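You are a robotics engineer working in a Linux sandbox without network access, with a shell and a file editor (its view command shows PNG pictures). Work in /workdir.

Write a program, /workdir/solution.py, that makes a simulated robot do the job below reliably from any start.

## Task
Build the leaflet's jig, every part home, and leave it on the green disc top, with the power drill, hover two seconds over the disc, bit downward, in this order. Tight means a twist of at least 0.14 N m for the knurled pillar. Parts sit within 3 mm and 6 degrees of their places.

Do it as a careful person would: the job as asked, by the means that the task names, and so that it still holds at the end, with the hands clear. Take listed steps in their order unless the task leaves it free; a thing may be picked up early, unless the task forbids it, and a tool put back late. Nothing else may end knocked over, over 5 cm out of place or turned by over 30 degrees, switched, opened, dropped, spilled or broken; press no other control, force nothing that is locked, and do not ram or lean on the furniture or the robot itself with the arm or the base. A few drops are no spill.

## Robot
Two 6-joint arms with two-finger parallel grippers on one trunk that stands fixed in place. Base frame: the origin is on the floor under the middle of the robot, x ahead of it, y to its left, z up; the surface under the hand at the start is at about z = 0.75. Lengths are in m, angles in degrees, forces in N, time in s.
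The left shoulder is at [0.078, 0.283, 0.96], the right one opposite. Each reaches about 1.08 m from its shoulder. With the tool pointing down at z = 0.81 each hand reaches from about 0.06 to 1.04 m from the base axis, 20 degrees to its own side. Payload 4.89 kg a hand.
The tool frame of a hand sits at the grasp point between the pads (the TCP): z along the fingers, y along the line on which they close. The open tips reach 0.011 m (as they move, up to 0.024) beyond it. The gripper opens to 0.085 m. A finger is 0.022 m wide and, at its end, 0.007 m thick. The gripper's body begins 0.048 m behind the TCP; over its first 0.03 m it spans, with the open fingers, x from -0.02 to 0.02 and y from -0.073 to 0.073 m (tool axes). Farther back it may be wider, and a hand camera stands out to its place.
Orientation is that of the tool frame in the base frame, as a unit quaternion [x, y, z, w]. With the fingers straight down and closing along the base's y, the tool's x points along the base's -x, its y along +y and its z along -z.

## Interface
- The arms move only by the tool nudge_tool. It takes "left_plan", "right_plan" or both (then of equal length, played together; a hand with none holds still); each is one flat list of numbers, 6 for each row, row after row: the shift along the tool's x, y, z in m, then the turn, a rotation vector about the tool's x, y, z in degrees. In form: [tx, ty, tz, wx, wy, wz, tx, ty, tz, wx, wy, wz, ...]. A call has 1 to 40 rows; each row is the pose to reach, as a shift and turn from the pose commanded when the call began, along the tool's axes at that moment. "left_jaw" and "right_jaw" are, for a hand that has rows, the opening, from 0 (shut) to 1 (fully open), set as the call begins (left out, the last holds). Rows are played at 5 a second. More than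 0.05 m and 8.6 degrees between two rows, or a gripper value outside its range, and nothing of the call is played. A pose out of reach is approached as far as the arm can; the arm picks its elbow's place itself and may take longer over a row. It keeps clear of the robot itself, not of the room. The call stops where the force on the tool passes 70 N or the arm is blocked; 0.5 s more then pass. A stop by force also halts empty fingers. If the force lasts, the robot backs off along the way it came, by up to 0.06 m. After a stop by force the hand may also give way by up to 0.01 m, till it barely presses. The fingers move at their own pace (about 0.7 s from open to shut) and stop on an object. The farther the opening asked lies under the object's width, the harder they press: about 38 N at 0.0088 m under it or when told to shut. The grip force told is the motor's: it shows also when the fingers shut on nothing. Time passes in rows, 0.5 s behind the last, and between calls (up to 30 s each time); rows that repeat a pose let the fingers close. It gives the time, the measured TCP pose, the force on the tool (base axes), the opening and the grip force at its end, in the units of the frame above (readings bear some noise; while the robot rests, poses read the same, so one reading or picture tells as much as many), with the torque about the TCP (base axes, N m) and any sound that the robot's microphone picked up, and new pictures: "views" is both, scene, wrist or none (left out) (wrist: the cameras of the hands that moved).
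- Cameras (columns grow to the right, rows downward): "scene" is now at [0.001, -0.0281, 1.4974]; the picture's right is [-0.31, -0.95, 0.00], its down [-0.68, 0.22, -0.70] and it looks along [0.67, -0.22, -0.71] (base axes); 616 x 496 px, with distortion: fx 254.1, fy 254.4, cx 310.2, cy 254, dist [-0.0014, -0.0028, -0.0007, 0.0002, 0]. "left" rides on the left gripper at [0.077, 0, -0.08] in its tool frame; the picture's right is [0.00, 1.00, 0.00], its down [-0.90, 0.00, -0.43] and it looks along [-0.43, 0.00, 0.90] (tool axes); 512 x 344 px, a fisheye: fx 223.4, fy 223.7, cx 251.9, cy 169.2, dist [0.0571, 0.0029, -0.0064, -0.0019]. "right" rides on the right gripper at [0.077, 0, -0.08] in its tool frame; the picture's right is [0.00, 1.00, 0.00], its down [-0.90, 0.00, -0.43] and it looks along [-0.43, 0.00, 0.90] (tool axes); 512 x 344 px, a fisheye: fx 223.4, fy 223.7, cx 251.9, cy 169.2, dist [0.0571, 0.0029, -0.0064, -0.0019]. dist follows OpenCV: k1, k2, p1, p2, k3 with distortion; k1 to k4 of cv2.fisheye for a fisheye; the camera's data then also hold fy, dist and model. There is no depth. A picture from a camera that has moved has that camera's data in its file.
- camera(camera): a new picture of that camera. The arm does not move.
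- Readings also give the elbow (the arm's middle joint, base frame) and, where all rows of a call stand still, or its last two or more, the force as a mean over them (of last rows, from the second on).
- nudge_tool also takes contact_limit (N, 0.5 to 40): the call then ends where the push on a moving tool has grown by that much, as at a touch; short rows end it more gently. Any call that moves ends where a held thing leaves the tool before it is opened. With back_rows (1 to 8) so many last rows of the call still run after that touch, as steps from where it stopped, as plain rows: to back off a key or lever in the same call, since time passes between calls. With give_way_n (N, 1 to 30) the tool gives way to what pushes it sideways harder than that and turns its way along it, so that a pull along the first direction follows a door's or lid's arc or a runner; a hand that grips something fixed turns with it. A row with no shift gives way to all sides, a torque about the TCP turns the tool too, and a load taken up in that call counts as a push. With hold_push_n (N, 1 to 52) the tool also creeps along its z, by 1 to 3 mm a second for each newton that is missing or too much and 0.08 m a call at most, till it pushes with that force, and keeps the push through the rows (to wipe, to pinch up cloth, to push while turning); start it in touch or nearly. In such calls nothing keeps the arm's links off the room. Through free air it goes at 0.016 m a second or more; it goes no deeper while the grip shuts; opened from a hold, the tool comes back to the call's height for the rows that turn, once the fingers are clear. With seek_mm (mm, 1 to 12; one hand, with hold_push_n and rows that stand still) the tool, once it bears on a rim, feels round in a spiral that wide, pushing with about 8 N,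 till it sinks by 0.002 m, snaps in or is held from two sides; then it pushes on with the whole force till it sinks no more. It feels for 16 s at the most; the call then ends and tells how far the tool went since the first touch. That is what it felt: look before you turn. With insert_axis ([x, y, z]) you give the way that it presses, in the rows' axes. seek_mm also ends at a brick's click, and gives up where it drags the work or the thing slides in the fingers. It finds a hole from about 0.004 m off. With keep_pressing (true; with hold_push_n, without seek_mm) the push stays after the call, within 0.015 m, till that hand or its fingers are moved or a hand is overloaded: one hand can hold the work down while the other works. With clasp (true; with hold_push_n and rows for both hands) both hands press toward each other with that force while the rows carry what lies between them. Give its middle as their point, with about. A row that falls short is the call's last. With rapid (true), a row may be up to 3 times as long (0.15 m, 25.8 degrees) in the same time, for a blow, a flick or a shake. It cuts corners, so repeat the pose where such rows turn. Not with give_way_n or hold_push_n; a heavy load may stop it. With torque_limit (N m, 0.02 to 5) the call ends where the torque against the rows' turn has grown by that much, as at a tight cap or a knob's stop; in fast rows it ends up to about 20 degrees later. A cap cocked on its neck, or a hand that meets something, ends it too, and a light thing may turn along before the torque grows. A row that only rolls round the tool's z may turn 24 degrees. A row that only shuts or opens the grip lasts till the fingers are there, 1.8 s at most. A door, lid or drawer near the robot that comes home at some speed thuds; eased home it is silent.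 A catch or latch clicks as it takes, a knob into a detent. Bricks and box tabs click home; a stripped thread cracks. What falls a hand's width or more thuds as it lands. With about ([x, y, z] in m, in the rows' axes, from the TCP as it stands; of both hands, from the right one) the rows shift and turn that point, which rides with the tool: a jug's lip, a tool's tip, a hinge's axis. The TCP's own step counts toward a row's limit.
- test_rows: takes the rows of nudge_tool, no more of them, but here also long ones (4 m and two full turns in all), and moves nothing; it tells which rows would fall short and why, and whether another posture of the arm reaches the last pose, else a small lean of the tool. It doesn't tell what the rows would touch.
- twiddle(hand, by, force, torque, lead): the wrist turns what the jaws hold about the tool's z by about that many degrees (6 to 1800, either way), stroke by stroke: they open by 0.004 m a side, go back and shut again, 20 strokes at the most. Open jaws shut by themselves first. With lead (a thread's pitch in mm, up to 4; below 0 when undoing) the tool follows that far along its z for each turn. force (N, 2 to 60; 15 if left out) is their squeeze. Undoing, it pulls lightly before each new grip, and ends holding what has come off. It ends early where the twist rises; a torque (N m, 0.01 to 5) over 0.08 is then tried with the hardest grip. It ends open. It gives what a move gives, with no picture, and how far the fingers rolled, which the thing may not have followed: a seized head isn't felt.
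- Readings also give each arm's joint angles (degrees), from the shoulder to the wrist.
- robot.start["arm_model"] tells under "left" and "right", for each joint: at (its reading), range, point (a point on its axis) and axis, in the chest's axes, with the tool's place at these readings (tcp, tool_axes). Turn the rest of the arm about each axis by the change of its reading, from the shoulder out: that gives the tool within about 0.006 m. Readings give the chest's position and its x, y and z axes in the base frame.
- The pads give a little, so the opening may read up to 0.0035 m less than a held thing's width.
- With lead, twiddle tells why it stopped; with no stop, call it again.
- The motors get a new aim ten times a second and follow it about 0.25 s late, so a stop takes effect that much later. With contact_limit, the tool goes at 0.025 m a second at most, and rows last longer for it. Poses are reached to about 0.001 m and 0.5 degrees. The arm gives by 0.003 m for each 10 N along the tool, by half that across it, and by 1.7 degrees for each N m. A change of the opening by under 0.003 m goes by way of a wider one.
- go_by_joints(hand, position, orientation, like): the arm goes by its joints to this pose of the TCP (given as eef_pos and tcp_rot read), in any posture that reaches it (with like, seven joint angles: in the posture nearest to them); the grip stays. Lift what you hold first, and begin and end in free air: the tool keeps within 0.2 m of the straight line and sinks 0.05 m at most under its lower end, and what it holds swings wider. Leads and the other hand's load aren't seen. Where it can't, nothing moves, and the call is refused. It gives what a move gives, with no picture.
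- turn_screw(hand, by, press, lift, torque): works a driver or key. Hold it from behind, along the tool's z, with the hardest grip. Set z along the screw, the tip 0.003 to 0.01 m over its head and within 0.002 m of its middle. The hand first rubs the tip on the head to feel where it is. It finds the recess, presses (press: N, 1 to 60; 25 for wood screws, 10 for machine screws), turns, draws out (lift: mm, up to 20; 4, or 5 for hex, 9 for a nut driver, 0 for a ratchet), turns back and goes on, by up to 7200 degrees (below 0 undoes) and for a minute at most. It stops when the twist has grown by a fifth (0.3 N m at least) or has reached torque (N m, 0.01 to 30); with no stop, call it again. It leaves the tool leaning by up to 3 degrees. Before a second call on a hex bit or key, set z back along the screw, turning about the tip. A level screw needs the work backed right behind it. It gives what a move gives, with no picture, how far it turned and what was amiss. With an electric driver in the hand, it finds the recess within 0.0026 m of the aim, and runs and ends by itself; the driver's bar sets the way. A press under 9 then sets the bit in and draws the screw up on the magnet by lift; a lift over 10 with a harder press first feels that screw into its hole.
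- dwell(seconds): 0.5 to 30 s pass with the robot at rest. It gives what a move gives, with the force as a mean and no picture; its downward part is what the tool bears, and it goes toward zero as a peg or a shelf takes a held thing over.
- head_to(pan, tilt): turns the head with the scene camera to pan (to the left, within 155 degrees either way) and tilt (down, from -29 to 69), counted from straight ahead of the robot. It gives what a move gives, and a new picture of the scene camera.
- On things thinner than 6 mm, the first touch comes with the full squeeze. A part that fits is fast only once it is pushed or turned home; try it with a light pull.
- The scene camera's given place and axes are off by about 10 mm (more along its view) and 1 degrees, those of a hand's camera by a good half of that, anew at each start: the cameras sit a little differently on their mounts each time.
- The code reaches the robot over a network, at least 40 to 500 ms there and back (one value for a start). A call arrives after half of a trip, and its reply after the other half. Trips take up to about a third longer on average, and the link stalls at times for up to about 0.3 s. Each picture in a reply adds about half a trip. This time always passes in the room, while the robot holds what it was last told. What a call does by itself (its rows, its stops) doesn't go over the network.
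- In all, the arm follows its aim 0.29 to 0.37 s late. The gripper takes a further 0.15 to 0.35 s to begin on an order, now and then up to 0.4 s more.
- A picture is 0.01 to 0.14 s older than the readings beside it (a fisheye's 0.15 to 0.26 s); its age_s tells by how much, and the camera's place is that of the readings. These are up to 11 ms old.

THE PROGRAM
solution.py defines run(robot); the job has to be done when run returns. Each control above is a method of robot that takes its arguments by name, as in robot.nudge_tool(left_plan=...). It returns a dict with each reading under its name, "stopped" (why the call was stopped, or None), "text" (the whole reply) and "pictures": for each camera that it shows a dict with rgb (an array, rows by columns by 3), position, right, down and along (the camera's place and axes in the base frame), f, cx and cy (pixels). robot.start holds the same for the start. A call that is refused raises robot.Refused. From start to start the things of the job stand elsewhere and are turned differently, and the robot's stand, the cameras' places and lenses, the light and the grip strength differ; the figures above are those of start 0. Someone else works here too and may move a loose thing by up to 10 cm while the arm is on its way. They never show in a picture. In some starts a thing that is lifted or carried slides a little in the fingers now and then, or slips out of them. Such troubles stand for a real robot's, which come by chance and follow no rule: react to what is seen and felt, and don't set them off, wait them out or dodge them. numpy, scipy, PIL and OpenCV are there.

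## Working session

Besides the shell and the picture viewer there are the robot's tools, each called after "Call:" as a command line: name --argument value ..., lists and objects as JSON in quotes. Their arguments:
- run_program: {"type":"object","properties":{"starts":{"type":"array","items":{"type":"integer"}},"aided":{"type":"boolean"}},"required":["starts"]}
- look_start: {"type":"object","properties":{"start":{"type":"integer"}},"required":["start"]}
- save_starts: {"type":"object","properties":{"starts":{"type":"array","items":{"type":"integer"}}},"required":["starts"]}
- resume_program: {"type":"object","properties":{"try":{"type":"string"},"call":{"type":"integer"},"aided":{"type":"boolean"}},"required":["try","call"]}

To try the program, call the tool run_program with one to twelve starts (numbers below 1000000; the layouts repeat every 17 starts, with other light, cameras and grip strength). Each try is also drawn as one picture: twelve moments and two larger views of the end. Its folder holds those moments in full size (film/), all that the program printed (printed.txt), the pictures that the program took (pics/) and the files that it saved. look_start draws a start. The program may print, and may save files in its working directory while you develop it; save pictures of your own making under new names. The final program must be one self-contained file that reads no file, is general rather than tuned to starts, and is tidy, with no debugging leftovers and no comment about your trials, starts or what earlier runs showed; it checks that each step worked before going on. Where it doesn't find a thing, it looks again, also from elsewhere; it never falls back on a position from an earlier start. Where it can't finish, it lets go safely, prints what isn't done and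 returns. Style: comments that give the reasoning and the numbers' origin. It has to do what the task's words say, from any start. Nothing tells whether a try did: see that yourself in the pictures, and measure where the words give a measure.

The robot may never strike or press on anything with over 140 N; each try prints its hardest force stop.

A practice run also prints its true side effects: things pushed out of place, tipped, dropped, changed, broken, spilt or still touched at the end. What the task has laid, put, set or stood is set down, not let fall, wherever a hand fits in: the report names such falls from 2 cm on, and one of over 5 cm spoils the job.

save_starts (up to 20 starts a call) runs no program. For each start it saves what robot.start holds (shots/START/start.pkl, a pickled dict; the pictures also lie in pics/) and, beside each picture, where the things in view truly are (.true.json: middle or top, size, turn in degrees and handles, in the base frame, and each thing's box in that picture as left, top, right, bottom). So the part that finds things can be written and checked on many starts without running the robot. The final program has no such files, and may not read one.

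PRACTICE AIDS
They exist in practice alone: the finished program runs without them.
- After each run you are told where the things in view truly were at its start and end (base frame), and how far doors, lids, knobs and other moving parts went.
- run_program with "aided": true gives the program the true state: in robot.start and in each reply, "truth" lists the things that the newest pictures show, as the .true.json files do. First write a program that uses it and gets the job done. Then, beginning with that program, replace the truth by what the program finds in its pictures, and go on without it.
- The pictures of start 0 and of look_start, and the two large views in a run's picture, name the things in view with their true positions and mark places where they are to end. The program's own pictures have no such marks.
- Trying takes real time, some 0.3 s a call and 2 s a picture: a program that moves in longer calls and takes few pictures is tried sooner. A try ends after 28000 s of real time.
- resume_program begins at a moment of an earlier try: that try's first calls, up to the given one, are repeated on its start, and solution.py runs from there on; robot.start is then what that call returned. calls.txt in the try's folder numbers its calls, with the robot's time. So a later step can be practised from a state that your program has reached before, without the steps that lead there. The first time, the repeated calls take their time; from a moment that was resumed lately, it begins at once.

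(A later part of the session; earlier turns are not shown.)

```bash
cd /workdir && cat build.sh && wc -l src/*.py && cat src/00_head.py src/10_view.py
```

```text
#!/bin/bash
# usage: build.sh [dev]
cd /workdir; cat src/*.py > solution.py; [ "$1" = dev ] && cat dev/wrap.py >> solution.py; [ -n "$2" ] && cat $2 >> solution.py
python3 -c "import ast;ast.parse(open('/workdir/solution.py').read())"; python3 -m pyflakes solution.py 2>/dev/null; wc -l solution.py
  134 src/00_head.py
  237 src/10_view.py
  216 src/20_find.py
  337 src/30_hand.py
   88 src/35_drill.py
  144 src/36_jig.py
  663 src/40_job.py
 1819 total
"""Builds the leaflet's drill jig, leaves it on the green disc and hovers the drill over the disc.

The leaflet reads "screw tight, click bushes in": (1) the blue base, (2) two knurled pillars into its
outer holes, (3) the orange bridge over their pins, (4) two brass bushes into the bridge.

The left hand builds the jig on the board, the right hand serves the disc, which lies beyond the left
arm's reach. The jig and the drill pass from one hand to the other by being set down between them.
All places come from the pictures of this run. Sizes of the things and of the gripper were measured in
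calibrated hand-camera pictures. Lengths are in m, angles in degrees, forces in N.
"""
import itertools
from collections import namedtuple

import cv2
import numpy as np
from scipy import ndimage
from scipy.spatial.transform import Rotation

UP = np.array([0.0, 0.0, 1.0])
DOWN = np.array([[-1.0, 0, 0], [0, 1, 0], [0, 0, -1]])  # fingers down, camera on the robot's side

# Heights: the table is at 0.75 by the robot's description; every set-down still feels for its support.
TABLE_Z = 0.75
BOARD_Z = TABLE_Z + 0.02
BOARD_SIZE = (0.24, 0.26)
DISC_Z = TABLE_Z + 0.247
DISC_TOP_RADIUS, DISC_RADIUS = 0.262, 0.336

# holes: (place along the plate, radius). channel: the colour channel in which the plate is bright.
Plate = namedtuple("Plate", "name length width thick holes channel")
BASE = Plate("base", 0.176, 0.054, 0.014, ((-0.062, 0.0042), (-0.022, 0.0069), (0.022, 0.0069), (0.062, 0.0042)), 2)
BRIDGE = Plate("bridge", 0.160, 0.040, 0.012, ((-0.062, 0.0064), (-0.022, 0.0081), (0.022, 0.0081), (0.062, 0.0064)), 0)

# Turned parts as stacked cylinders from the foot up: (bottom, top, radius). The second one is gripped, and the
# part's middle is that one's. tilts: from upright, at which it can lie on two of its rims or lean on something.
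Turned = namedtuple("Turned", "name steps middle tilts")
PILLAR = Turned("pillar", ((0.0, 0.011, 0.004), (0.011, 0.026, 0.0125), (0.026, 0.042, 0.0056)), 0.0185, (0, 52, 90, 116))
BUSH = Turned("bush", ((0.0, 0.012, 0.0076), (0.012, 0.024, 0.012)), 0.018, (0, 40, 71, 90, 120, 150, 180))
THREAD_DEPTH = 0.006  # a pillar drops this far into the base before its thread bears
BRIDGE_UP = 0.027  # from the base's top to the bridge's in the finished jig: knurl and bridge

# The drill in its own axes: x along the bit from the handle's middle, z up from its foot.
DRILL_MARKS = ((0.017, 0.0, 0.2317), (0.078, 0.0, 0.0357))  # orange: speed switch, battery release
DRILL_TRIGGER = np.array([0.034, 0.0, 0.152])  # orange too
DRILL_TIP = np.array([0.22, 0.0, 0.198])
DRILL_HEAD = np.array([0.026, 0.0, 0.198])  # on the bit's axis, over the centre of mass
DRILL_HANDLE = np.array([-0.004, 0.0, 0.1])  # a finger here stays 0.01 under the trigger
HEAD_WIDTH, HANDLE_DEPTH = 0.06, 0.046
HANDLE_SLANT = 7  # the handle leans toward the chuck; pads that don't match that would tip the drill

# Shapes to keep clear of, as rounded boxes in the thing's own axes: (middle, half sizes, rounding).
DRILL_SHAPE = (((0.018, 0, 0.026), (0.049, 0.028, 0.016), 0.01), ((0, 0, 0.11), (0.012, 0, 0.06), 0.02),
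               ((0, 0, 0.198), (0.06, 0, 0), 0.034), ((0.1, 0, 0.198), (0.03, 0, 0), 0.026),
               ((0.18, 0, 0.198), (0.04, 0, 0), 0.005))
BOARD_SHAPE = (((0, 0, -0.01), (BOARD_SIZE[0] / 2, BOARD_SIZE[1] / 2, 0.01), 0),)
PART_SHAPE = {PILLAR: (((0, 0, 0.003), (0, 0, 0.006), 0.015),), BUSH: (((0, 0, -0.003), (0, 0, 0), 0.015),)}  # about the middle
PLATE_SHAPE = {p: (((0, 0, -p.thick / 2), (p.length / 2, p.width / 2, p.thick / 2), 0),) for p in (BASE, BRIDGE)}

# The gripper. Shut on these parts its tips reach 0.024 beyond the TCP.
OPENING = 0.085
TIPS = 0.024
CAMERA_AT = np.array([0.077, 0.0, -0.08])
CAMERA_ALONG = np.array([-0.43, 0.0, 0.903])

# Of a thing that stands: a plate's place is the middle of its top face, any other thing's lies at its foot.
Pose = namedtuple("Pose", "place yaw")
Lie = namedtuple("Lie", "middle axis")  # of a turned part; the axis points from its foot to its top


class Trouble(Exception):
    """A step did not work."""


def turn(axis, degrees):
    c, s, _ = heading(degrees)
    return np.array([[c, -s, 0], [s, c, 0], [0, 0, 1]] if axis == "z" else [[c, 0, s], [0, 1, 0], [-s, 0, c]])


def heading(degrees):
    return np.array([np.cos(np.radians(degrees)), np.sin(np.radians(degrees)), 0.0])


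def bearing(v):
    return float(np.degrees(np.arctan2(v[1], v[0])))


def wrap(degrees, period=360.0):
    return (degrees + period / 2) % period - period / 2


def unit(v):
    return v / np.linalg.norm(v)


def tilt_of(axis):
    return float(np.degrees(np.arccos(np.clip(axis[2], -1, 1))))


def at(place, z):
    return np.array([place[0], place[1], z])


def apart(a, b):
    """Level distance."""
    return float(np.hypot(a[0] - b[0], a[1] - b[1]))


def tool(yaw=0.0, lean=0.0):
    """Tool axes: fingers down, leant by `lean` toward the heading `yaw`, the camera on the side behind."""
    return turn("z", yaw) @ turn("y", -lean) @ DOWN


def within(pose, point):
    """A point given in a thing's own axes."""
    return pose.place + turn("z", pose.yaw) @ point


def covers(pose, size, points):
    """Whether points lie over or under a thing of this length and width."""
    return np.all(abs((points - pose.place) @ turn("z", pose.yaw))[..., :2] < np.divide(size, 2), -1)


def raised(goal, height):
    return goal[0] + UP * height, goal[1]


def backed(goal, distance):
    """The tool pose drawn back along the fingers."""
    return goal[0] - goal[1][:, 2] * distance, goal[1]


def finger_reach(width):
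    """How far the tips reach beyond the TCP: they move on an arc."""
    return TIPS + 0.001 - 0.014 * (width / OPENING) ** 2
# ---------------------------------------------------------------- pictures

class View:
    """A picture with its camera.

    `mount` corrects the told camera pose (a shift and a turn in its own axes), `balance` its colour cast.
    """

    def __init__(self, picture, mount=np.zeros(6), balance=np.ones(3), width=OPENING):
        self.raw, self.balance, self.width = picture["rgb"].astype(np.float32), balance, width
        u, _, v = np.linalg.svd(np.array([picture["right"], picture["down"], picture["along"]], float).T)
        self.told = np.array(picture["position"], float), u @ v
        self.focal = np.array([picture["f"], picture.get("fy", picture["f"])])
        self.middle = np.array([picture["cx"], picture["cy"]])
        self.fisheye = picture.get("model") == "fisheye"
        self.dist = picture["dist"]
        self._free = None
        self.correct(mount)

    def correct(self, mount):
        place, axes = self.told
        self.place = place + axes @ mount[:3]
        self.axes = axes @ Rotation.from_rotvec(mount[3:6]).as_matrix()
        return self

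    def _bend(self, angle):
        k, a2 = self.dist, angle * angle
        return 1 + a2 * (k[0] + a2 * (k[1] + a2 * (k[2] + a2 * k[3])))

    def _pixels(self, local):
        off = np.hypot(local[..., 0], local[..., 1]) + 1e-12
        if self.fisheye:
            angle = np.minimum(np.arctan2(off, local[..., 2]), 1.6)
            scale = angle * self._bend(angle) / off
        else:  # the scene camera's distortion is about a pixel, and it serves only for the first rough look
            scale = 1 / np.maximum(local[..., 2], 1e-3)
        return local[..., :2] * scale[..., None] * self.focal + self.middle

    def project(self, points):
        return self._pixels((np.asarray(points) - self.place) @ self.axes)

    def ray(self, pixel):
        xy = (np.asarray(pixel, float) - self.middle) / self.focal
        off = np.linalg.norm(xy) + 1e-12
        angle = np.arctan(off)
        if self.fisheye:
            for _ in range(8):
                angle = off / self._bend(angle)
        return self.axes @ np.append(xy / off * np.sin(angle), np.cos(angle))

    def free(self):
        """Mask of the pixels that show the room, not the own fingers or the lens's dark rim."""
        if self._free is None:
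            mask = np.ones(self.raw.shape[:2], np.uint8)
            if self.fisheye:
                mask[:] = 0
                cv2.circle(mask, tuple(int(v) for v in self.middle), int(1.12 * self.focal[0]), 1, -1)
                tip, half = finger_reach(self.width) + 0.001, self.width / 2
                boxes = [((-0.02, 0.02), (-0.075, 0.075), (-0.09, -0.046))]
                for side in (-1, 1):
                    boxes.append(((-0.012, 0.012), (side * (half - 0.001), side * (half + 0.015)), (-0.03, tip)))
                    boxes.append(((-0.02, 0.02), (side * (half - 0.004), side * (half + 0.034)), (-0.06, tip - 0.036)))
                axes = np.array([[0, 1, 0], np.cross(CAMERA_ALONG, [0, 1, 0]), CAMERA_ALONG]).T
                shift = (self.place - self.told[0]) @ self.told[1]
                for box in boxes:
                    corners = self._pixels((np.array(list(itertools.product(*box))) - CAMERA_AT) @ axes - shift)
                    cv2.fillConvexPoly(mask, cv2.convexHull(corners.astype(np.int32)), 0)
            self._free = mask
        return self._free

    def sample(self, points=None, pixels=None):
        """Colours at an array (rows, columns) of points or pixels, and whether each is in sight."""
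        pixels = (self.project(points) if pixels is None else pixels).astype(np.float32)
        colour = cv2.remap(self.raw, pixels[..., 0], pixels[..., 1], cv2.INTER_LINEAR) * self.balance
        return colour, cv2.remap(self.free(), pixels[..., 0], pixels[..., 1], cv2.INTER_NEAREST) > 0


def level_grid(middle, half, z, step):
    """Points of a level rectangle: x down the rows, y along the columns."""
    xs, ys = (middle[i] + np.arange(-half[i], half[i] + step / 2, step) for i in (0, 1))
    x, y = np.meshgrid(xs, ys, indexing="ij")
    return np.stack([x, y, np.full_like(x, z)], -1)


def is_colour(name, rgb):
    """Ratios of the channels, so that brightness drops out; the limits leave room for a colour cast."""
    r, g, b = (rgb[..., i].astype(np.float32) + 4 for i in range(3))
    if name == "base":
        return (b > 1.3 * g) & (b > 1.7 * r) & (b > 45)
    if name == "bridge":
        return (r > 1.5 * g) & (r > 2.1 * b) & (r > 60)
    if name == "switch":  # the same orange, but against the light it is a dark red
        return (r > 1.33 * g) & (r > 1.45 * b) & (r > 32)
    if name == "bush":
        return (g > 1.9 * b) & (r > 1.9 * b) & (r < 1.55 * g) & (r > 0.85 * g) & (g > 30)
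    return (r > 1.1 * b) & (r < 1.5 * g) & (g > 1.08 * b) & (g < 1.9 * b) & (r > 60)  # the board's wood


def rectangles(views, colour, grid, speck=1):
    """Patches of a colour as rectangles in the grid's plane: (middle, yaw of the long side, length, width).

    Most of the views must agree, and what is thinner than `speck` steps of the grid is left out.
    """
    votes = sum((is_colour(colour, rgb) - 0.45) * seen for rgb, seen in (v.sample(grid) for v in views))
    mask = cv2.morphologyEx((votes > 0).astype(np.uint8), cv2.MORPH_OPEN, np.ones((speck, speck), np.uint8))
    step = grid[1, 0, 0] - grid[0, 0, 0]
    found = []
    for outline in cv2.findContours(mask, cv2.RETR_EXTERNAL, cv2.CHAIN_APPROX_SIMPLE)[0]:
        corners = cv2.boxPoints(cv2.minAreaRect(outline))[:, ::-1] * step + grid[0, 0, :2]
        short, long = sorted((corners[1] - corners[0], corners[2] - corners[1]), key=np.linalg.norm)
        found.append((at(corners.mean(0), grid[0, 0, 2]), bearing(long),
                      np.linalg.norm(long) + step, np.linalg.norm(short) + step))
    return found


# ---------------------------------------------------------------- the two plates

def spot_plate(view, plate, top, near=(0.7, 0.1), half=(0.4, 0.55)):
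    """The patch whose size fits the plate best, or None. Its side faces widen it by up to its thickness."""
    best, least = None, 1.0
    for middle, yaw, length, width in rectangles([view], plate.name, level_grid(near, half, top - plate.thick / 3, 0.002)):
        miss = max(abs(length - plate.length - 0.004) / 0.03, abs(width - plate.width - 0.006) / 0.022)
        if miss < least:
            best, least = Pose(at(middle, top), yaw), miss
    return best


def plate_outline(plate):
    """Points on the top face's edges and holes, their normals out of the material, and which lie on holes."""
    rows = []
    for side in (-1, 1):  # the last 0.01 of each side is rounded
        rows += [(u, side * plate.width / 2, 0, side, 0) for u in np.linspace(-1, 1, 31) * (plate.length / 2 - 0.01)]
        rows += [(side * plate.length / 2, v, side, 0, 0) for v in np.linspace(-1, 1, 13) * (plate.width / 2 - 0.009)]
    for u, radius in plate.holes:
        rows += [(u + radius * c, radius * s, -c, -s, 1) for c, s, _ in map(heading, range(0, 360, 20))]
    rows = np.array(rows)
    flat = np.zeros((len(rows), 1))
    return np.hstack([rows[:, :2], flat]), np.hstack([rows[:, 2:4], flat]), rows[:, 4] > 0


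def plate_edges(view, plate, pose, reach):
    """Seeks the outline up to `reach` pixels from where it should be.

    Returns the found points in the plate's frame, their pixels, their pixel normals, and which lie on holes.
    """
    local, normals, on_hole = plate_outline(plate)
    axes = turn("z", pose.yaw)
    normals = normals @ axes.T
    # Where a side face shows, the plate's colour ends at that face's lower edge.
    facing = ((view.place - pose.place - local @ axes.T) * normals).sum(1) > 0
    local[facing & ~on_hole, 2] = -plate.thick
    points = local @ axes.T + pose.place
    pixels = view.project(points)
    across = (view.project(points + 1e-4 * np.cross(UP, normals)) - pixels) @ np.array([[0, -1], [1, 0]])
    across *= np.sign(((view.project(points + 1e-4 * normals) - pixels) * across).sum(1))[:, None]
    across /= np.linalg.norm(across, axis=1, keepdims=True) + 1e-12
    steps = np.arange(-reach - 2, reach + 2.01, 0.25)
    rgb, seen = view.sample(pixels=pixels[:, None] + across[:, None] * steps[:, None])
    # A hole is dark in the plate's bright channel. At the outline the plate's colour ends, whatever lies behind.
    own = rgb[..., plate.channel]
    signal = np.where(on_hole[:, None], -own, (rgb.sum(-1) - own) / 2 - 0.8 * own)
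    slope = ndimage.gaussian_filter1d(signal, 2.5, axis=1, order=1) * 4
    rows = np.arange(len(local))
    peak = slope[:, 8:-8].argmax(1) + 8
    before, top, after = (slope[rows, peak + i] for i in (-1, 0, 1))
    offset = steps[peak] + 0.125 * (before - after) / np.minimum(before - 2 * top + after, -1e-6)
    good = (top > 4) & (abs(offset) < reach - 0.3) & seen.all(1) & is_colour(plate.name, rgb[rows, peak - 8])
    return local[good], (pixels + across * offset[:, None])[good], across[good], on_hole[good]


def fit_plates(views, poses, mount=None, known=False):
    """Fits the plates' poses ({plate: pose}) to their edges in all views, and with `mount` the camera's too.

    Heights stay as given, and with `known` the whole poses do. Returns the poses, the mount and the share of
    the outlines that was found within half a pixel.
    """
    plates, count = list(poses), 3 * len(poses)
    start = np.concatenate([np.append(poses[p].place[:2], poses[p].yaw) for p in plates] + [[0.0]]
                           + ([] if mount is None else [mount]))
    # The unknown after the poses: blur and glare let the bright board grow into the plates by part of a pixel.
    doubt = np.array(([1e-5, 1e-5, 1e-3] if known else [0.02, 0.02, 20]) * len(plates) + [0.3]
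                     + [0.003] * (len(start) - count - 1))
    x = start.copy()

    def pose_of(x, i):
        return Pose(at(x[3 * i:], poses[plates[i]].place[2]), x[3 * i + 2])

    def misses(x):
        if mount is not None:
            for view in views:
                view.correct(x[count + 1:])
        out = []
        for view, i, (local, pixels, across, on_hole) in edges:
            place, yaw = pose_of(x, i)
            out.append(((view.project(local @ turn("z", yaw).T + place) - pixels) * across).sum(1) + x[count] * ~on_hole)
        return np.concatenate(out)

    for reach in (6, 3, 2) if mount is None else (8, 5, 3, 2):
        edges = [(view, i, plate_edges(view, p, pose_of(x, i), reach)) for view in views for i, p in enumerate(plates)]
        for _ in range(4):  # Gauss-Newton; Cauchy weights drop the edges that belong to something else
            now = misses(x)
            weight = 1 / np.hypot(1, now / max(0.3, reach / 5))
            jacobian = np.stack([(misses(x + d) - now) / 1e-6 for d in np.eye(len(x)) * 1e-6], 1)
            x = x - np.linalg.lstsq(np.vstack([jacobian * weight[:, None], np.diag(1 / doubt)]),
                                    np.append(now * weight, (x - start) / doubt), rcond=None)[0]
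    share = (abs(misses(x)) < 0.5).sum() / (len(edges) * len(plate_outline(BASE)[0]))
    return {p: pose_of(x, i) for i, p in enumerate(plates)}, x[count + 1:], share


def match_plate(view, plate, guess, floor, least=0.25):
    """The plate's pose in a picture, where it was thought to be or elsewhere, or None. floor(place) is a height.

    Slid by the pitch of its holes a plate still fits in part, so those places are tried as well. Where its
    ends are hidden they fit equally, so the place where it was counts for a quarter more.
    """
    starts = [Pose(within(guess, (slide, 0, 0)), guess.yaw) for slide in (0, 0.042, -0.042)]
    for height in (TABLE_Z, BOARD_Z, DISC_Z):
        spot = spot_plate(view, plate, guess.place[2] - floor(guess.place) + height, guess.place, (0.25, 0.25))
        starts += [spot] if spot and floor(spot.place) == height else []
    fits = [fit_plates([view], {plate: start}) for start in starts]
    poses, _, share = max(fits, key=lambda fit: fit[2] * (1.25 if fit is fits[0] else 1))
    place, yaw = poses[plate]
    return Pose(place, guess.yaw + wrap(yaw - guess.yaw, 180)) if share > least else None


def mottling(view, pose):
    """The faint pattern of the bridge's paint, as a unit vector: all that tells its faces and its ends apart."""
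    local = level_grid((0, 0), (BRIDGE.length / 2 - 0.006, BRIDGE.width / 2 - 0.004), 0, 0.001)
    rgb, seen = view.sample(local @ turn("z", pose.yaw).T + pose.place)
    seen &= is_colour("bridge", rgb)
    for u, radius in BRIDGE.holes:
        seen &= np.hypot(local[..., 0] - u, local[..., 1]) > radius + 0.003
    # Its spots are 0.01 to 0.02 wide: what is finer is grain, what is coarser is shading.
    fine, coarse = (ndimage.gaussian_filter(np.log(rgb.sum(-1) + 4) * seen, steps) / (ndimage.gaussian_filter(seen * 1.0, steps) + 1e-6)
                    for steps in (1.5, 8))
    pattern = ((fine - coarse) * seen).ravel()
    return unit(np.clip(pattern, -2 * pattern.std(), 2 * pattern.std()) + 1e-9)
```

```bash
cd /workdir && cat src/20_find.py
```

```text
# ---------------------------------------------------------------- board, disc and drill

def spot_board(views, near):
    """The wooden board's pose, or None. It is nearly square, so its yaw counts within a quarter turn."""
    grid = level_grid(near, (0.3, 0.3), BOARD_Z, 0.002)
    for middle, yaw, length, width in rectangles(views, "wood", grid, 5):  # the grate's bars glint in its colour
        if abs(length - BOARD_SIZE[1]) < 0.025 and abs(width - BOARD_SIZE[0]) < 0.025:
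            return Pose(middle, wrap(yaw, 90))
    return None


def white_balance(view, board):
    """Channel gains that give the board the colour which it has under a neutral cast."""
    rgb, seen = view.sample(level_grid(board.place, (0.1, 0.1), BOARD_Z, 0.004))
    wood = np.median(rgb[seen & is_colour("wood", rgb)] / view.balance, axis=0)
    return np.array([1.14, 1.0, 0.76]) * wood[1] / wood


def spot_disc(views):
    """The middle of the disc's top face and the share of its rim that shows there.

    The face is bluer than the green shoulder round it, by 0.05 in the logarithm of blue over green.
    """
    step = 0.004
    grid = level_grid((0.75, -0.3), (0.65, 0.75), DISC_Z, step)
    votes = np.zeros(grid.shape[:2])
    angles = range(0, 360, 4)
    for view in views:
        rgb, seen = view.sample(grid)
        rgb = ndimage.gaussian_filter(rgb, (1, 1, 0))
        seen = ndimage.binary_erosion(seen & (rgb[..., 1] > 60), iterations=3)
        slope = np.stack(np.gradient(np.log((rgb[..., 2] + 4) / (rgb[..., 1] + 4))), -1) * seen[..., None]
        size = np.linalg.norm(slope, axis=-1) + 1e-9
        for out in (heading(a)[:2] for a in angles):
            rim = np.minimum(size / 0.01, 1) * (slope @ out < -0.9 * size)
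            votes += ndimage.shift(rim, np.round(-out * DISC_TOP_RADIUS / step), order=0)
    best = np.unravel_index(ndimage.gaussian_filter(votes, 1).argmax(), votes.shape)
    return grid[best], votes[best] / len(angles) / len(views)


def orange_marks(view):
    """The orange patches of a picture: (ray, solid angle)."""
    mask = is_colour("switch", view.raw * view.balance) * view.free()
    _, _, stats, middles = cv2.connectedComponentsWithStats(cv2.morphologyEx(mask, cv2.MORPH_CLOSE, np.ones((3, 3), np.uint8)))
    return [(view.ray(m), s[cv2.CC_STAT_AREA] / view.focal[0] ** 2) for s, m in zip(stats[1:], middles[1:])]


def shows_mark(view, point):
    """Whether a switch of the drill shows within 0.01 of a point; the fingers pass it with 0.012 to spare."""
    line = point - view.place
    return any(np.linalg.norm(np.cross(ray, line)) < 0.01 and size * (line @ line) > 30e-6 for ray, size in orange_marks(view))


def spot_drill(views, floor):
    """The standing drill's pose (foot under its handle, heading of its bit) from its orange marks, or None.

    The leaflet and the bridge show orange too, so both marks must be at their heights in two pictures.
    """
    rays = [(view.place, *mark) for view in views for mark in orange_marks(view)]
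    marks = []
    for _, _, height in DRILL_MARKS:
        points = []
        for place, ray, size in rays:
            way = (floor + height - place[2]) / min(ray[2], -1e-6)
            if 0.05 < way < 0.7 and 80e-6 < size * way ** 2 < 900e-6:  # the marks show 150 to 750 square mm
                points.append(place + way * ray)
        groups = [[q for q in points if apart(p, q) < 0.008] for p in points]
        marks.append([(np.median(g, axis=0), len(g)) for g in groups if len(g) > 1])
    spacing = DRILL_MARKS[1][0] - DRILL_MARKS[0][0]
    pairs = [(m + n, switch, release) for (switch, m), (release, n) in itertools.product(*marks)
             if abs(apart(switch, release) - spacing) < 0.008]
    if not pairs:
        return None
    _, switch, release = max(pairs, key=lambda pair: pair[0])
    yaw = bearing(release - switch)
    return Pose(at(switch - heading(yaw) * DRILL_MARKS[0][0], floor), yaw)


# ---------------------------------------------------------------- pillars and bushes

CUBE = np.array(list(itertools.product(range(-2, 3), repeat=3)))
SCREEN = np.array([p for p in itertools.product(np.arange(-0.0275, 0.028, 0.0025), repeat=2) if np.hypot(*p) < 0.028])


def likeness(part, rgb):
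    """0 to 1. Steel is the one neutral colour here: the floor under the grate is teal, the board warm."""
    if part.name == "bush":
        return is_colour("bush", rgb).astype(float)
    r, g, b = (rgb[..., i] + 4 for i in range(3))
    return np.exp(-(np.log(r / b) / 0.2) ** 2 - (np.log(g * g / r / b) / 0.2) ** 2) * np.clip(g / 20 - 1.3, 0, 1)


def spot_parts(views, part, grid, known):
    """Places where a part may be, the likeliest first: round patches of its colour with none round them.

    `known` are balls round other things; what shows there belongs to them.
    """
    radius = np.hypot(*np.mgrid[-16:17, -16:17]) * (grid[1, 0, 0] - grid[0, 0, 0])
    inside, ring = radius < 0.011, (radius > 0.018) & (radius < 0.024)
    total, count = 0, 0.3  # what only one picture shows counts for less
    for view in views:
        rgb, seen = view.sample(grid)
        rays, lines = view.place - grid, view.place - known[:, :3]
        rays /= np.linalg.norm(rays, axis=-1, keepdims=True)
        # Seen from more than 40 degrees aside, the grate's bars look like steel.
        seen = ndimage.minimum_filter(seen, 21) & (rays[..., 2] > 0.75)
        seen &= np.all(rays @ lines.T < np.sqrt((lines ** 2).sum(1) - (known[:, 3] + 0.01) ** 2), -1)
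        score = cv2.filter2D(likeness(part, rgb), -1, inside / inside.sum() - 1.5 * ring / ring.sum())
        total, count = total + ndimage.maximum_filter(score, 11) * seen, count + seen  # its height is not yet known
    score = ndimage.gaussian_filter(total / count, 2)
    peaks = np.argwhere((score == ndimage.maximum_filter(score, 21)) & (score > 0.15))
    return [grid[i, j] for i, j in sorted(peaks, key=lambda p: -score[p[0], p[1]])]


def pierced(part, axis, points, toward, ways):
    """Whether a line from each point (counted from the part's middle) runs through the part."""
    spots = points[:, None] + ways[:, None] * toward
    along = spots @ axis
    off = (spots ** 2).sum(-1) - along ** 2
    return np.any([(abs(along + part.middle - (low + high) / 2) < (high - low) / 2) & (off < (0.97 * radius) ** 2)
                   for low, high, radius in part.steps], (0, 2))


def part_edges(part, axis, toward):
    """Points and tangents of the rims and flanks that show from a direction."""
    side = unit(np.cross(axis, toward) + 1e-6)
    front = np.cross(side, axis)
    rows = []
    for low, high, radius in part.steps:
        angles = np.linspace(0, 2 * np.pi, round(radius * 2400), endpoint=False)[:, None]
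        out, round_ = np.cos(angles) * side + np.sin(angles) * front, np.cos(angles) * front - np.sin(angles) * side
        rows += [np.hstack([axis * (h - part.middle) + radius * out, round_]) for h in (low, high)]
        heights = np.arange(low + 0.001, high, 0.002 / max(axis @ np.cross(toward, side), 0.05))
        rows += [[*(axis * (h - part.middle) + r * side), *axis] for h in heights for r in (-radius, radius)]
    rows = np.vstack(rows)
    rows = rows[~pierced(part, axis, rows[:, :3], toward, np.arange(0.001, 0.03, 0.002))]
    return rows[:, :3], rows[:, 3:]


class PartSight:
    """Scores a pose of a part in one picture: contrast along its edges, times its colour within over that round it."""

    def __init__(self, view, part):
        self.view, self.part = view, part
        rgb = view.raw * view.balance
        seen = view.free().astype(np.float32)
        slopes = np.gradient(np.log(ndimage.gaussian_filter(rgb, (0.6, 0.6, 0)) + 15), axis=(1, 0))
        self.slopes = [(slope * seen[..., None]).astype(np.float32) for slope in slopes]
        self.colour = np.dstack([likeness(part, rgb) * seen, seen]).astype(np.float32)

    def scores(self, lie, shifts):
        view, (middle, axis) = self.view, lie
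        toward = unit(view.place - middle)
        moves = view.project(middle + shifts) - view.project(middle)

        def read(image, pixels):
            return cv2.remap(image, (pixels[:, None] + moves).astype(np.float32), None, cv2.INTER_LINEAR)

        points, tangents = part_edges(self.part, axis, toward)
        pixels = view.project(middle + points)
        along = view.project(middle + points + 1e-4 * tangents) - pixels
        along = (along / np.linalg.norm(along, axis=1, keepdims=True)).astype(np.float32)[..., None, None]
        slope = read(self.slopes[0], pixels) * along[:, 1] - read(self.slopes[1], pixels) * along[:, 0]
        edges = np.tanh(np.sqrt(np.einsum("ijk,ijk->ij", slope, slope)) / 0.25).mean(0)
        side = unit(np.cross(axis, toward) + 1e-6)
        screen = SCREEN @ np.array([side, np.cross(side, toward)])
        covered = pierced(self.part, axis, screen, toward, np.arange(-0.02, 0.021, 0.002))
        colour = read(self.colour, view.project(middle + screen))
        inside, outside = colour[covered].mean(0), colour[~covered].mean(0)
        return edges * np.maximum(inside[:, 0] / (inside[:, 1] + 0.05) - outside[:, 0] / (outside[:, 1] + 0.05), 0)


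def extent(part, axis, way=-UP):
    """How far the part reaches from its middle in a direction; downward, if none is given."""
    return max(radius * np.linalg.norm(np.cross(axis, way)) + (h - part.middle) * (axis @ way)
               for low, high, radius in part.steps for h in (low, high))


def resting(part, near, floors):
    """The ways in which a part may stand or lie on one of the heights `floors`, or stand in a hole there."""
    axes = [turn("z", yaw) @ turn("y", tilt) @ UP for tilt in part.tilts for yaw in range(0, 360, 24 if tilt % 180 else 360)]
    sunk = [floor - part.steps[0][1] for floor in floors if floor > TABLE_Z]
    sunk += [floor - THREAD_DEPTH for floor in floors if floor > BOARD_Z and part is PILLAR]
    return ([Lie(at(near, floor + extent(part, axis)), axis) for floor in floors for axis in axes]
            + [Lie(at(near, foot + part.middle), UP) for foot in sunk])


def fit_part(views, part, lies, reach):
    """Fits a part, beginning with each of `lies` shifted by up to `reach`. Returns its lie and each view's score."""
    sights = [PartSight(view, part) for view in views]

    def ranked(lies, shifts):
        found = []
        for lie in lies:
            scores = np.mean([sight.scores(lie, shifts) for sight in sights], 0)
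            found.append((scores.max(), Lie(lie.middle + shifts[scores.argmax()], lie.axis)))
        return sorted(found, key=lambda pair: -pair[0])

    def refined(lie):
        standing = abs(lie.axis[2]) > 0.999
        for swing, step in ((0.2, 0.001), (0.1, 0.0007), (0.1, 0.0005), (0.05, 0.0003)):
            side = unit(np.cross(lie.axis, UP) + 1e-6)
            swings = [(0, 0)] if standing else itertools.product((-swing, 0, swing), repeat=2)
            axes = [unit(lie.axis + a * side + b * np.cross(side, lie.axis)) for a, b in swings]
            score, lie = ranked([Lie(lie.middle, axis) for axis in axes], CUBE * step)[0]
        return score * (1.1 if standing else 1), lie  # two more unknowns fit any picture a little better

    rough = [lie for _, lie in ranked(lies, level_grid((0, 0), (reach, reach), 0, 0.0015).reshape(-1, 3))]
    _, lie = max(map(refined, rough[:3] + [lie for lie in rough[3:] if lie.axis[2] > 0.999]), key=lambda pair: pair[0])
    scores = [sight.scores(lie, np.zeros((1, 3)))[0] for sight in sights]
    if lie.axis[2] > 0.999:  # the pictures give the height within 0.003; what it stands on gives it better
        heights = [other.middle[2] for other in lies if other.axis[2] > 0.999]
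        lie = Lie(at(lie.middle, min(heights, key=lambda z: abs(z - lie.middle[2]))), UP)
    return lie, scores
```

```bash
cd /workdir && cat src/30_hand.py
```

```text
# ---------------------------------------------------------------- the room and the arms

CLEARANCE = 0.008  # of a thing that is carried low: the arm cuts a corner by half of that


class Room:
    """The things found so far, for the arms to keep clear of: the robot's own moves don't heed the room."""

    def __init__(self):
        self.disc = None
        self.things = {}  # name: (pose, shape)

    def gap(self, balls, skip=()):
        """The least distance of balls (rows of x, y, z, radius) from all things but those named."""
        points = balls[:, :3]
        gaps = [points[:, 2] - (0 if "table" in skip else TABLE_Z)]
        if self.disc is not None and "disc" not in skip:
            out, over = np.linalg.norm(points[:, :2] - self.disc[:2], axis=1), points[:, 2] - DISC_Z
            shoulder = 0.6 * (out - DISC_TOP_RADIUS) + 0.8 * over - 0.015
            gaps.append(np.max([out - DISC_RADIUS, over, shoulder], 0))
        for name, (pose, shape) in self.things.items():
            local = (points - pose.place) @ turn("z", pose.yaw)
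            for middle, half, rounding in () if name in skip else shape:
                over = abs(local - middle) - half
                gaps.append(np.linalg.norm(np.maximum(over, 0), axis=1) + np.minimum(over.max(1), 0) - rounding)
        return float((np.min(gaps, 0) - balls[:, 3]).min())


def balls_of(pose, shape):
    """Balls that fill a shape so closely that no part fits between them."""
    return np.array([(*within(pose, np.add(middle, spot)), rounding) for middle, half, rounding in shape for spot in
                     itertools.product(*(np.linspace(-h, h, int(np.ceil(2 * h / (0.015 + 3 * rounding))) + 1) for h in half))])


def moved(balls, place, axes):
    return np.hstack([balls[:, :3] @ axes.T + place, balls[:, 3:]])


def held(balls, place, axes):
    """Balls in the axes of the tool that holds them."""
    return np.hstack([(balls[:, :3] - place) @ axes, balls[:, 3:]])


def gripper_balls(width, slack):
    """The fingertips' balls are smaller by `slack`: they may come that much nearer to things than the rest."""
    tip = finger_reach(width)
    balls = [(0, 0, -0.1, 0.037), (0.082, 0, -0.095, 0.024), (0.05, 0, -0.1, 0.018), (-0.038, 0, -0.098, 0.02)]
    for side in (-1, 1):
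        balls += [(x, side * (width / 2 + 0.004), tip - back, 0.004 - slack)
                  for x in (-0.007, 0.007) for back in (0.004, 0.018)]
        balls += [(0, side * (width / 2 + 0.008), tip - 0.036, 0.015), (0, side * (width / 2 + 0.014), -0.045, 0.02),
                  (0, side * 0.05, -0.068, 0.023), (0, side * 0.018, -0.068, 0.023)]
    return np.array(balls)


class Arm:
    """Reach and clearance of one arm. A goal is a tool pose, (place, axes).

    From the robot's arm model: upper arm 0.425 and forearm 0.392 long, a step of 0.134 inward, a neck of 0.1,
    and 0.242 from the wrist's middle to the TCP. The arm keeps its elbow up, as it starts.
    """

    def __init__(self, start, side, room):
        self.side, self.room = side, room
        self.root = np.add(start["arm_model"][side]["point"][0], start["chest position"])
        self.outward = np.sign(self.root[1])
        self.place = None  # of the TCP
        self.load = np.zeros((0, 4))  # what the hand carries, as balls in the tool's axes

    def handy(self, yaw):
        """Of the two yaws at which the fingers close along the same line, the one that turns the wrist less."""
        return wrap(yaw + 20 * self.outward, 180) - 20 * self.outward

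    def posture(self, place, axes):
        """The last joint's angle, and balls that cover the links, or None where the arm can't work."""
        wrist = place - 0.242 * axes[:, 2]
        span = max(apart(wrist, self.root), 0.2)
        out = heading(bearing(wrist - self.root) + self.outward * np.degrees(np.arcsin(0.134 / span)))
        left = np.array([-out[1], out[0], 0])
        neck = np.cross(axes[:, 2], left)
        square = np.linalg.norm(neck)  # near zero, two wrist joints line up
        neck /= square + 1e-9
        roll = np.degrees(np.arctan2(neck @ axes[:, 1], -neck @ axes[:, 0]))
        knuckle = wrist - 0.1 * neck
        end = knuckle + self.outward * 0.134 * left
        reach = np.linalg.norm(end - self.root)
        if span < 0.25 or square < 0.35 or abs(roll) > 172 or not 0.2 < reach < 0.808:
            return roll, None
        along = (end - self.root) / reach
        part = (0.425 ** 2 - 0.392 ** 2 + reach ** 2) / (2 * reach)
        elbow = self.root + along * part + np.cross(along, left) * np.sqrt(0.425 ** 2 - part ** 2)
        links = ((elbow, end, 10, 0.045), (end + self.outward * 0.02 * left, knuckle, 5, 0.045),
                 (knuckle - 0.025 * neck, wrist, 4, 0.045), (wrist - 0.025 * axes[:, 2], place - 0.13 * axes[:, 2], 5, 0.043))
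        return roll, np.vstack([np.linspace((*a, r), (*b, r), n) for a, b, n, r in links])

    def route(self, goals, step=0.045, swing=8.0):
        """Rows from the first goal through the others, within the robot's limits of 0.05 m and 8.6 degrees."""
        rows = []
        for (p, a), (q, b) in zip(goals, goals[1:]):
            # The shortest turn may cross the last joint's end stop: then that joint's share is laid out apart.
            first, last = self.posture(p, a)[0], self.posture(q, b)[0]
            if abs(last - first) < 120:
                first = last = 0.0
            a = a @ turn("z", -first)
            rotation = Rotation.from_matrix(a.T @ b @ turn("z", -last)).as_rotvec()
            angle = np.degrees(np.linalg.norm(rotation)) + abs(last - first)
            n = int(max(np.linalg.norm(q - p) / step, angle / swing)) + 1
            rows += [(p + (q - p) * t, a @ Rotation.from_rotvec(rotation * t).as_matrix() @ turn("z", first + (last - first) * t))
                     for t in np.arange(1, n + 1) / n]
        return rows

    def gap(self, goals, width, skip=(), load=None, slack=0.0):
        """The least clearance on the way through the goals; -1 out of reach. The gripper may touch `skip`."""
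        gripper = np.vstack([gripper_balls(width, slack), self.load if load is None else load])
        rolls = [self.posture(*goal)[0] for goal in goals]
        if load is not None and np.any(abs(np.diff(rolls)) >= 120):  # the wrist would unwind and tip the load
            return -1.0
        least, before = 1.0, None
        for place, axes in goals[:1] + self.route(goals, 0.025, 12.0):
            roll, links = self.posture(place, axes)
            if links is not None and (before is None or abs(roll - before) < 90):
                least = min(least, self.room.gap(links))
            elif place is not self.place:  # where the arm stands, it may be a little beyond the planning's limits
                return -1.0
            least = min(least, self.room.gap(moved(gripper, place, axes), skip))
            before = roll
        return least


# opening: before the grip. entry: the thing's pose and shape. miss: from the planned grip to the TCP, in the tool's axes.
Hold = namedtuple("Hold", "grip opening width weight entry miss")


class Hand(Arm):
    """Moves, grips and looks."""

    def __init__(self, robot, side, room):
        super().__init__(robot.start, side, room)
        self.robot = robot
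        self.mount, self.balance = np.zeros(6), np.ones(3)
        self.heard = ""
        self.thing = None  # the name of what it holds
        self.hold = None
        self.trail = []  # the goals that it has passed with that thing
        self.lost = None  # (name, place) of what last fell out of the fingers
        self.read(robot.start)

    def read(self, reply):
        self.reply = reply
        self.place = np.array(reply[self.side + "_eef_pos"])
        self.axes = Rotation.from_quat(reply[self.side + "_tcp_rot"]).as_matrix()
        self.aim = self.now  # the commanded pose, from which the robot counts its rows
        self.width = reply[self.side + "_width"]
        self.force = np.array(reply.get(self.side + "_mean force", reply[self.side + "_wrist_force"]))
        self.twist = np.dot(reply[self.side + "_ft_torque"], self.axes[:, 2])
        self.heard += "".join(line for line in reply["text"].split("\n") if line.startswith("heard"))

    @property
    def now(self):
        return self.place, self.axes

    def play(self, rows, opening=None, **options):
        """Plays rows of shifts and turns in the tool's axes. Returns why the call stopped, or None."""
        options[self.side + "_plan"] = [float(v) for row in rows for v in row]
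        if opening is not None:
            options[self.side + "_jaw"] = float(np.clip(opening / OPENING, 0, 1))
        place, axes = self.aim
        place, axes = place + axes @ rows[-1][:3], axes @ Rotation.from_rotvec(rows[-1][3:], degrees=True).as_matrix()
        try:
            self.read(self.robot.nudge_tool(**options))
        except self.robot.Refused as why:
            raise Trouble(f"a move was refused: {why}") from None
        # Each move ends with a fresh error of about 0.001, so only a larger miss corrects the aim at once.
        miss = np.linalg.norm(place - self.place)
        if not self.reply["stopped"] and "hold_push_n" not in options and miss < 0.01:
            self.aim = place + (self.place - place) * np.interp(miss, (0.0018, 0.003), (0.25, 0.8)), axes
        return self.reply["stopped"]

    def go(self, *goals, step=0.045, swing=8.0, opening=None, **options):
        """Straight lines through the goals. Only a move that was meant to touch may be stopped."""
        left = goals
        while left:
            start, start_axes = self.aim
            rows = self.route([self.aim, *left], step, swing)
            count = min(39, int(160 / swing)) if len(rows) > 20 else 20  # a call turns by less than a half turn
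            rows, left = rows[:count] + rows[-1:] * (len(rows) <= count), rows[count:]
            stopped = self.play([(*(place - start) @ start_axes,
                                  *Rotation.from_matrix(start_axes.T @ axes).as_rotvec(degrees=True))
                                 for place, axes in rows], opening, **options)
            if self.thing:
                self.trail += rows[:np.argmin([np.linalg.norm(p - self.place) for p, _ in rows])] if stopped else rows
            self.check()
            if stopped and not options:
                raise Trouble(f"the {self.side} hand was stopped: {stopped}")
            if stopped:
                return stopped
        return None

    def way_to(self, goal, width):
        """Goals of a clear way there, or None: straight, else slantwise up, over the things or round them."""
        ends = min(self.gap([self.now], width), self.gap([goal], width)) - 0.002
        back = heading(bearing(self.root - goal[0]))
        ways = [[goal]] + [[(at(self.place + (goal[0] - self.place) * t, goal[0][2]), goal[1]), goal] for t in (0.5, 0.35, 0.2)]
        ways += [[(at(place + back * away, max(place[2], z)), axes) for place, axes in (self.now, goal)] + [goal]
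                 for z in (0.86, 0.89, 0.92, 0.96, 1.04, 1.12) for away in (0.0, 0.08, 0.16)]
        return next((way for need in (0.02, 0.008) for way in ways
                     if self.gap([self.now] + way, width) > np.clip(ends, -0.01, need)), None)

    def travel(self, goal, opening=None, **pace):
        way = self.way_to(goal, max(self.width, opening or 0))
        if way is None:
            raise Trouble(f"the {self.side} hand has no clear way")
        self.go(*way, opening=opening, **pace)

    def carry_low(self, *goals):
        """Carries the held thing over the goals' places, slowly and close over all that lies between.

        A turned part that falls even 0.05 can roll off the table. Carried low, it stays where it slips.
        """
        balls = np.vstack([gripper_balls(self.width, 0), self.load])

        def lowest(place, axes):
            around = np.vstack([moved(balls, at(place, 0) + CLEARANCE * heading(yaw), axes) for yaw in (0, 90, 180, 270)])
            z = TABLE_Z
            while (gap := self.room.gap(around + (0, 0, z, 0))) < CLEARANCE - 1e-4:
                z += max(CLEARANCE - gap, 0.001)
            return at(place, z), axes

        rows = [lowest(*row) for row in [self.aim] + self.route([self.aim, *goals], CLEARANCE, 4.0)]
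        # Each step is cleared by a little more than the last, as the thing may have slid down meanwhile.
        rows = [raised(row, 0.15 * max(row[0][2] - rows[0][0][2], 0)) for row in rows]
        if max(place[2] for place, _ in rows) > self.place[2] + 0.1 or self.gap(rows, self.width) < 0.003:
            self.go(raised(self.aim, 0.025), step=0.01)  # something tall is in the way
            self.travel(raised(goals[-1], 0.025))
            return
        self.go(rows[0], step=0.01)
        if self.go(*rows[1:], contact_limit=4):
            raise Trouble(f"the {self.thing} met something on its way")

    def feel(self, shift, limit):
        """Moves till it pushes with `limit`; rows of 0.003 end that gently. Tells whether it touched."""
        return self.go((self.aim[0] + shift, self.aim[1]), step=0.003, swing=4.0, contact_limit=limit) is not None

    def rest(self, opening=None, rows=3, **options):
        return self.play(np.zeros((rows, 6)), opening, **options)

    def holds(self, width, doubt=0.0055):
        """The pads give by up to 0.0035, and a thing may sit a little askew."""
        return abs(self.width - width) < doubt and self.reply[self.side + "_grasp_force"] > 8

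    def grasp(self, grip, thing, width, weight, doubt=0.0055):
        """Feels its way to the grip from just before it, and shuts the fingers.

        0.0095 under the width gives the full grip. If the thing slips, the fingers then can't snap at a part of it.
        """
        if self.feel(grip[0] - self.aim[0], 6) and (grip[0] - self.place) @ grip[1][:, 2] > 0.004:
            raise Trouble(f"the fingers met something on the way to the {thing}")
        opening = self.width
        self.rest(width - doubt - 0.004)
        if not self.holds(width, doubt):
            self.rest(opening)
            raise Trouble(f"the fingers missed the {thing}")
        miss = (self.place - grip[0]) @ self.axes * (1, 0, 1)  # along y the fingers centre the thing
        self.hold = Hold(grip, opening, self.width, weight, self.room.things.pop(thing), miss)
        self.thing, self.load, self.trail = thing, held(balls_of(*self.hold.entry), *self.now), []

    def placing(self, goal):
        """The goal that brings the held thing to where the planned grip would have it."""
        return goal[0] + goal[1] @ self.hold.miss, goal[1]

    def check(self):
        thing = self.thing
        if thing is None or self.holds(self.hold.width):
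            return
        self.rest()  # the fingers may still be on their way
        if self.width > 0.004 and self.holds(self.width):
            self.hold = self.hold._replace(width=self.width)
            raise Trouble(f"the {thing} shifted in the fingers")
        self.lost = thing, self.place
        self.let_go(self.hold.opening)
        raise Trouble(f"the {thing} slipped out of the fingers")

    def let_go(self, opening):
        self.thing, self.load = None, self.load[:0]
        self.rest(opening)

    def set_down(self, goal, doubt):
        """Lowers the thing over the goal till something bears its weight, and lets go if that is at the goal's height."""
        goal, weight = self.placing(goal), self.hold.weight
        self.go((at(goal[0], self.aim[0][2]), goal[1]), step=0.015, swing=4.0)
        if not self.feel(goal[0] - UP * (0.011 + 0.0003 * weight) - self.aim[0], weight):  # the arm gives 0.3 mm a newton
            raise Trouble(f"nothing bears the {self.thing}")
        slid = self.place[2] - goal[0][2]
        if slid > doubt:
            raise Trouble(f"something lies under the {self.thing}")
        if slid > 0.004:  # it settles between loosened fingers, which go back to where they are known to come free
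            self.let_go(self.width + 0.008)
            self.feel(-UP * slid, 8)
        self.let_go(self.hold.opening)

    def put_back(self, higher=0.0):
        """Retraces the way that the held thing came, and sets it down where it was taken."""
        thing, grip = self.thing, self.hold.grip
        trail = list(itertools.takewhile(lambda goal: np.linalg.norm(goal[0] - self.place) > 0.02, self.trail))
        self.go(raised(self.aim, 2 * higher), *(raised(goal, higher) for goal in trail[::-1] if apart(goal[0], grip[0]) > 0.003),
                step=0.05, swing=8.5)
        self.set_down(grip, 0.04)
        self.room.things[thing] = self.hold.entry

    def withdraw(self):
        """Frees the hand and draws it back into free air. What it holds may have slid down, or sit in a hole."""
        if self.thing:
            self.put_back(0.01)
        for _ in range(3):
            if self.gap([self.now], self.width) < 0.015:
                self.go(backed(self.now, 0.04), step=0.02)

    def look(self):
        reply = self.robot.camera(camera=self.side)
        return View(reply["pictures"][self.side], self.mount, self.balance, self.width)

    def look_at(self, target, distances, yaws, leans=(0, 15, 30), sides=(0.0,), sight=10):
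        """A picture from the first clear pose that has the target `sight` degrees off the fingers' direction.

        The picture's middle lies at 25 degrees; beyond it the fingers begin to hide things.
        """
        for distance, lean, side, yaw in itertools.product(distances, leans, sides, yaws):
            axes = tool(yaw, lean)
            goal = target + axes @ ((0, side, 0) - CAMERA_AT - distance * turn("y", -sight) @ UP), axes
            if self.gap([goal], OPENING) > 0.02 and self.way_to(goal, self.width):
                self.travel(goal)
                if self.width < 0.065:  # the fingers would hide the picture's middle
                    self.rest(OPENING)
                return self.look()
        return None
```

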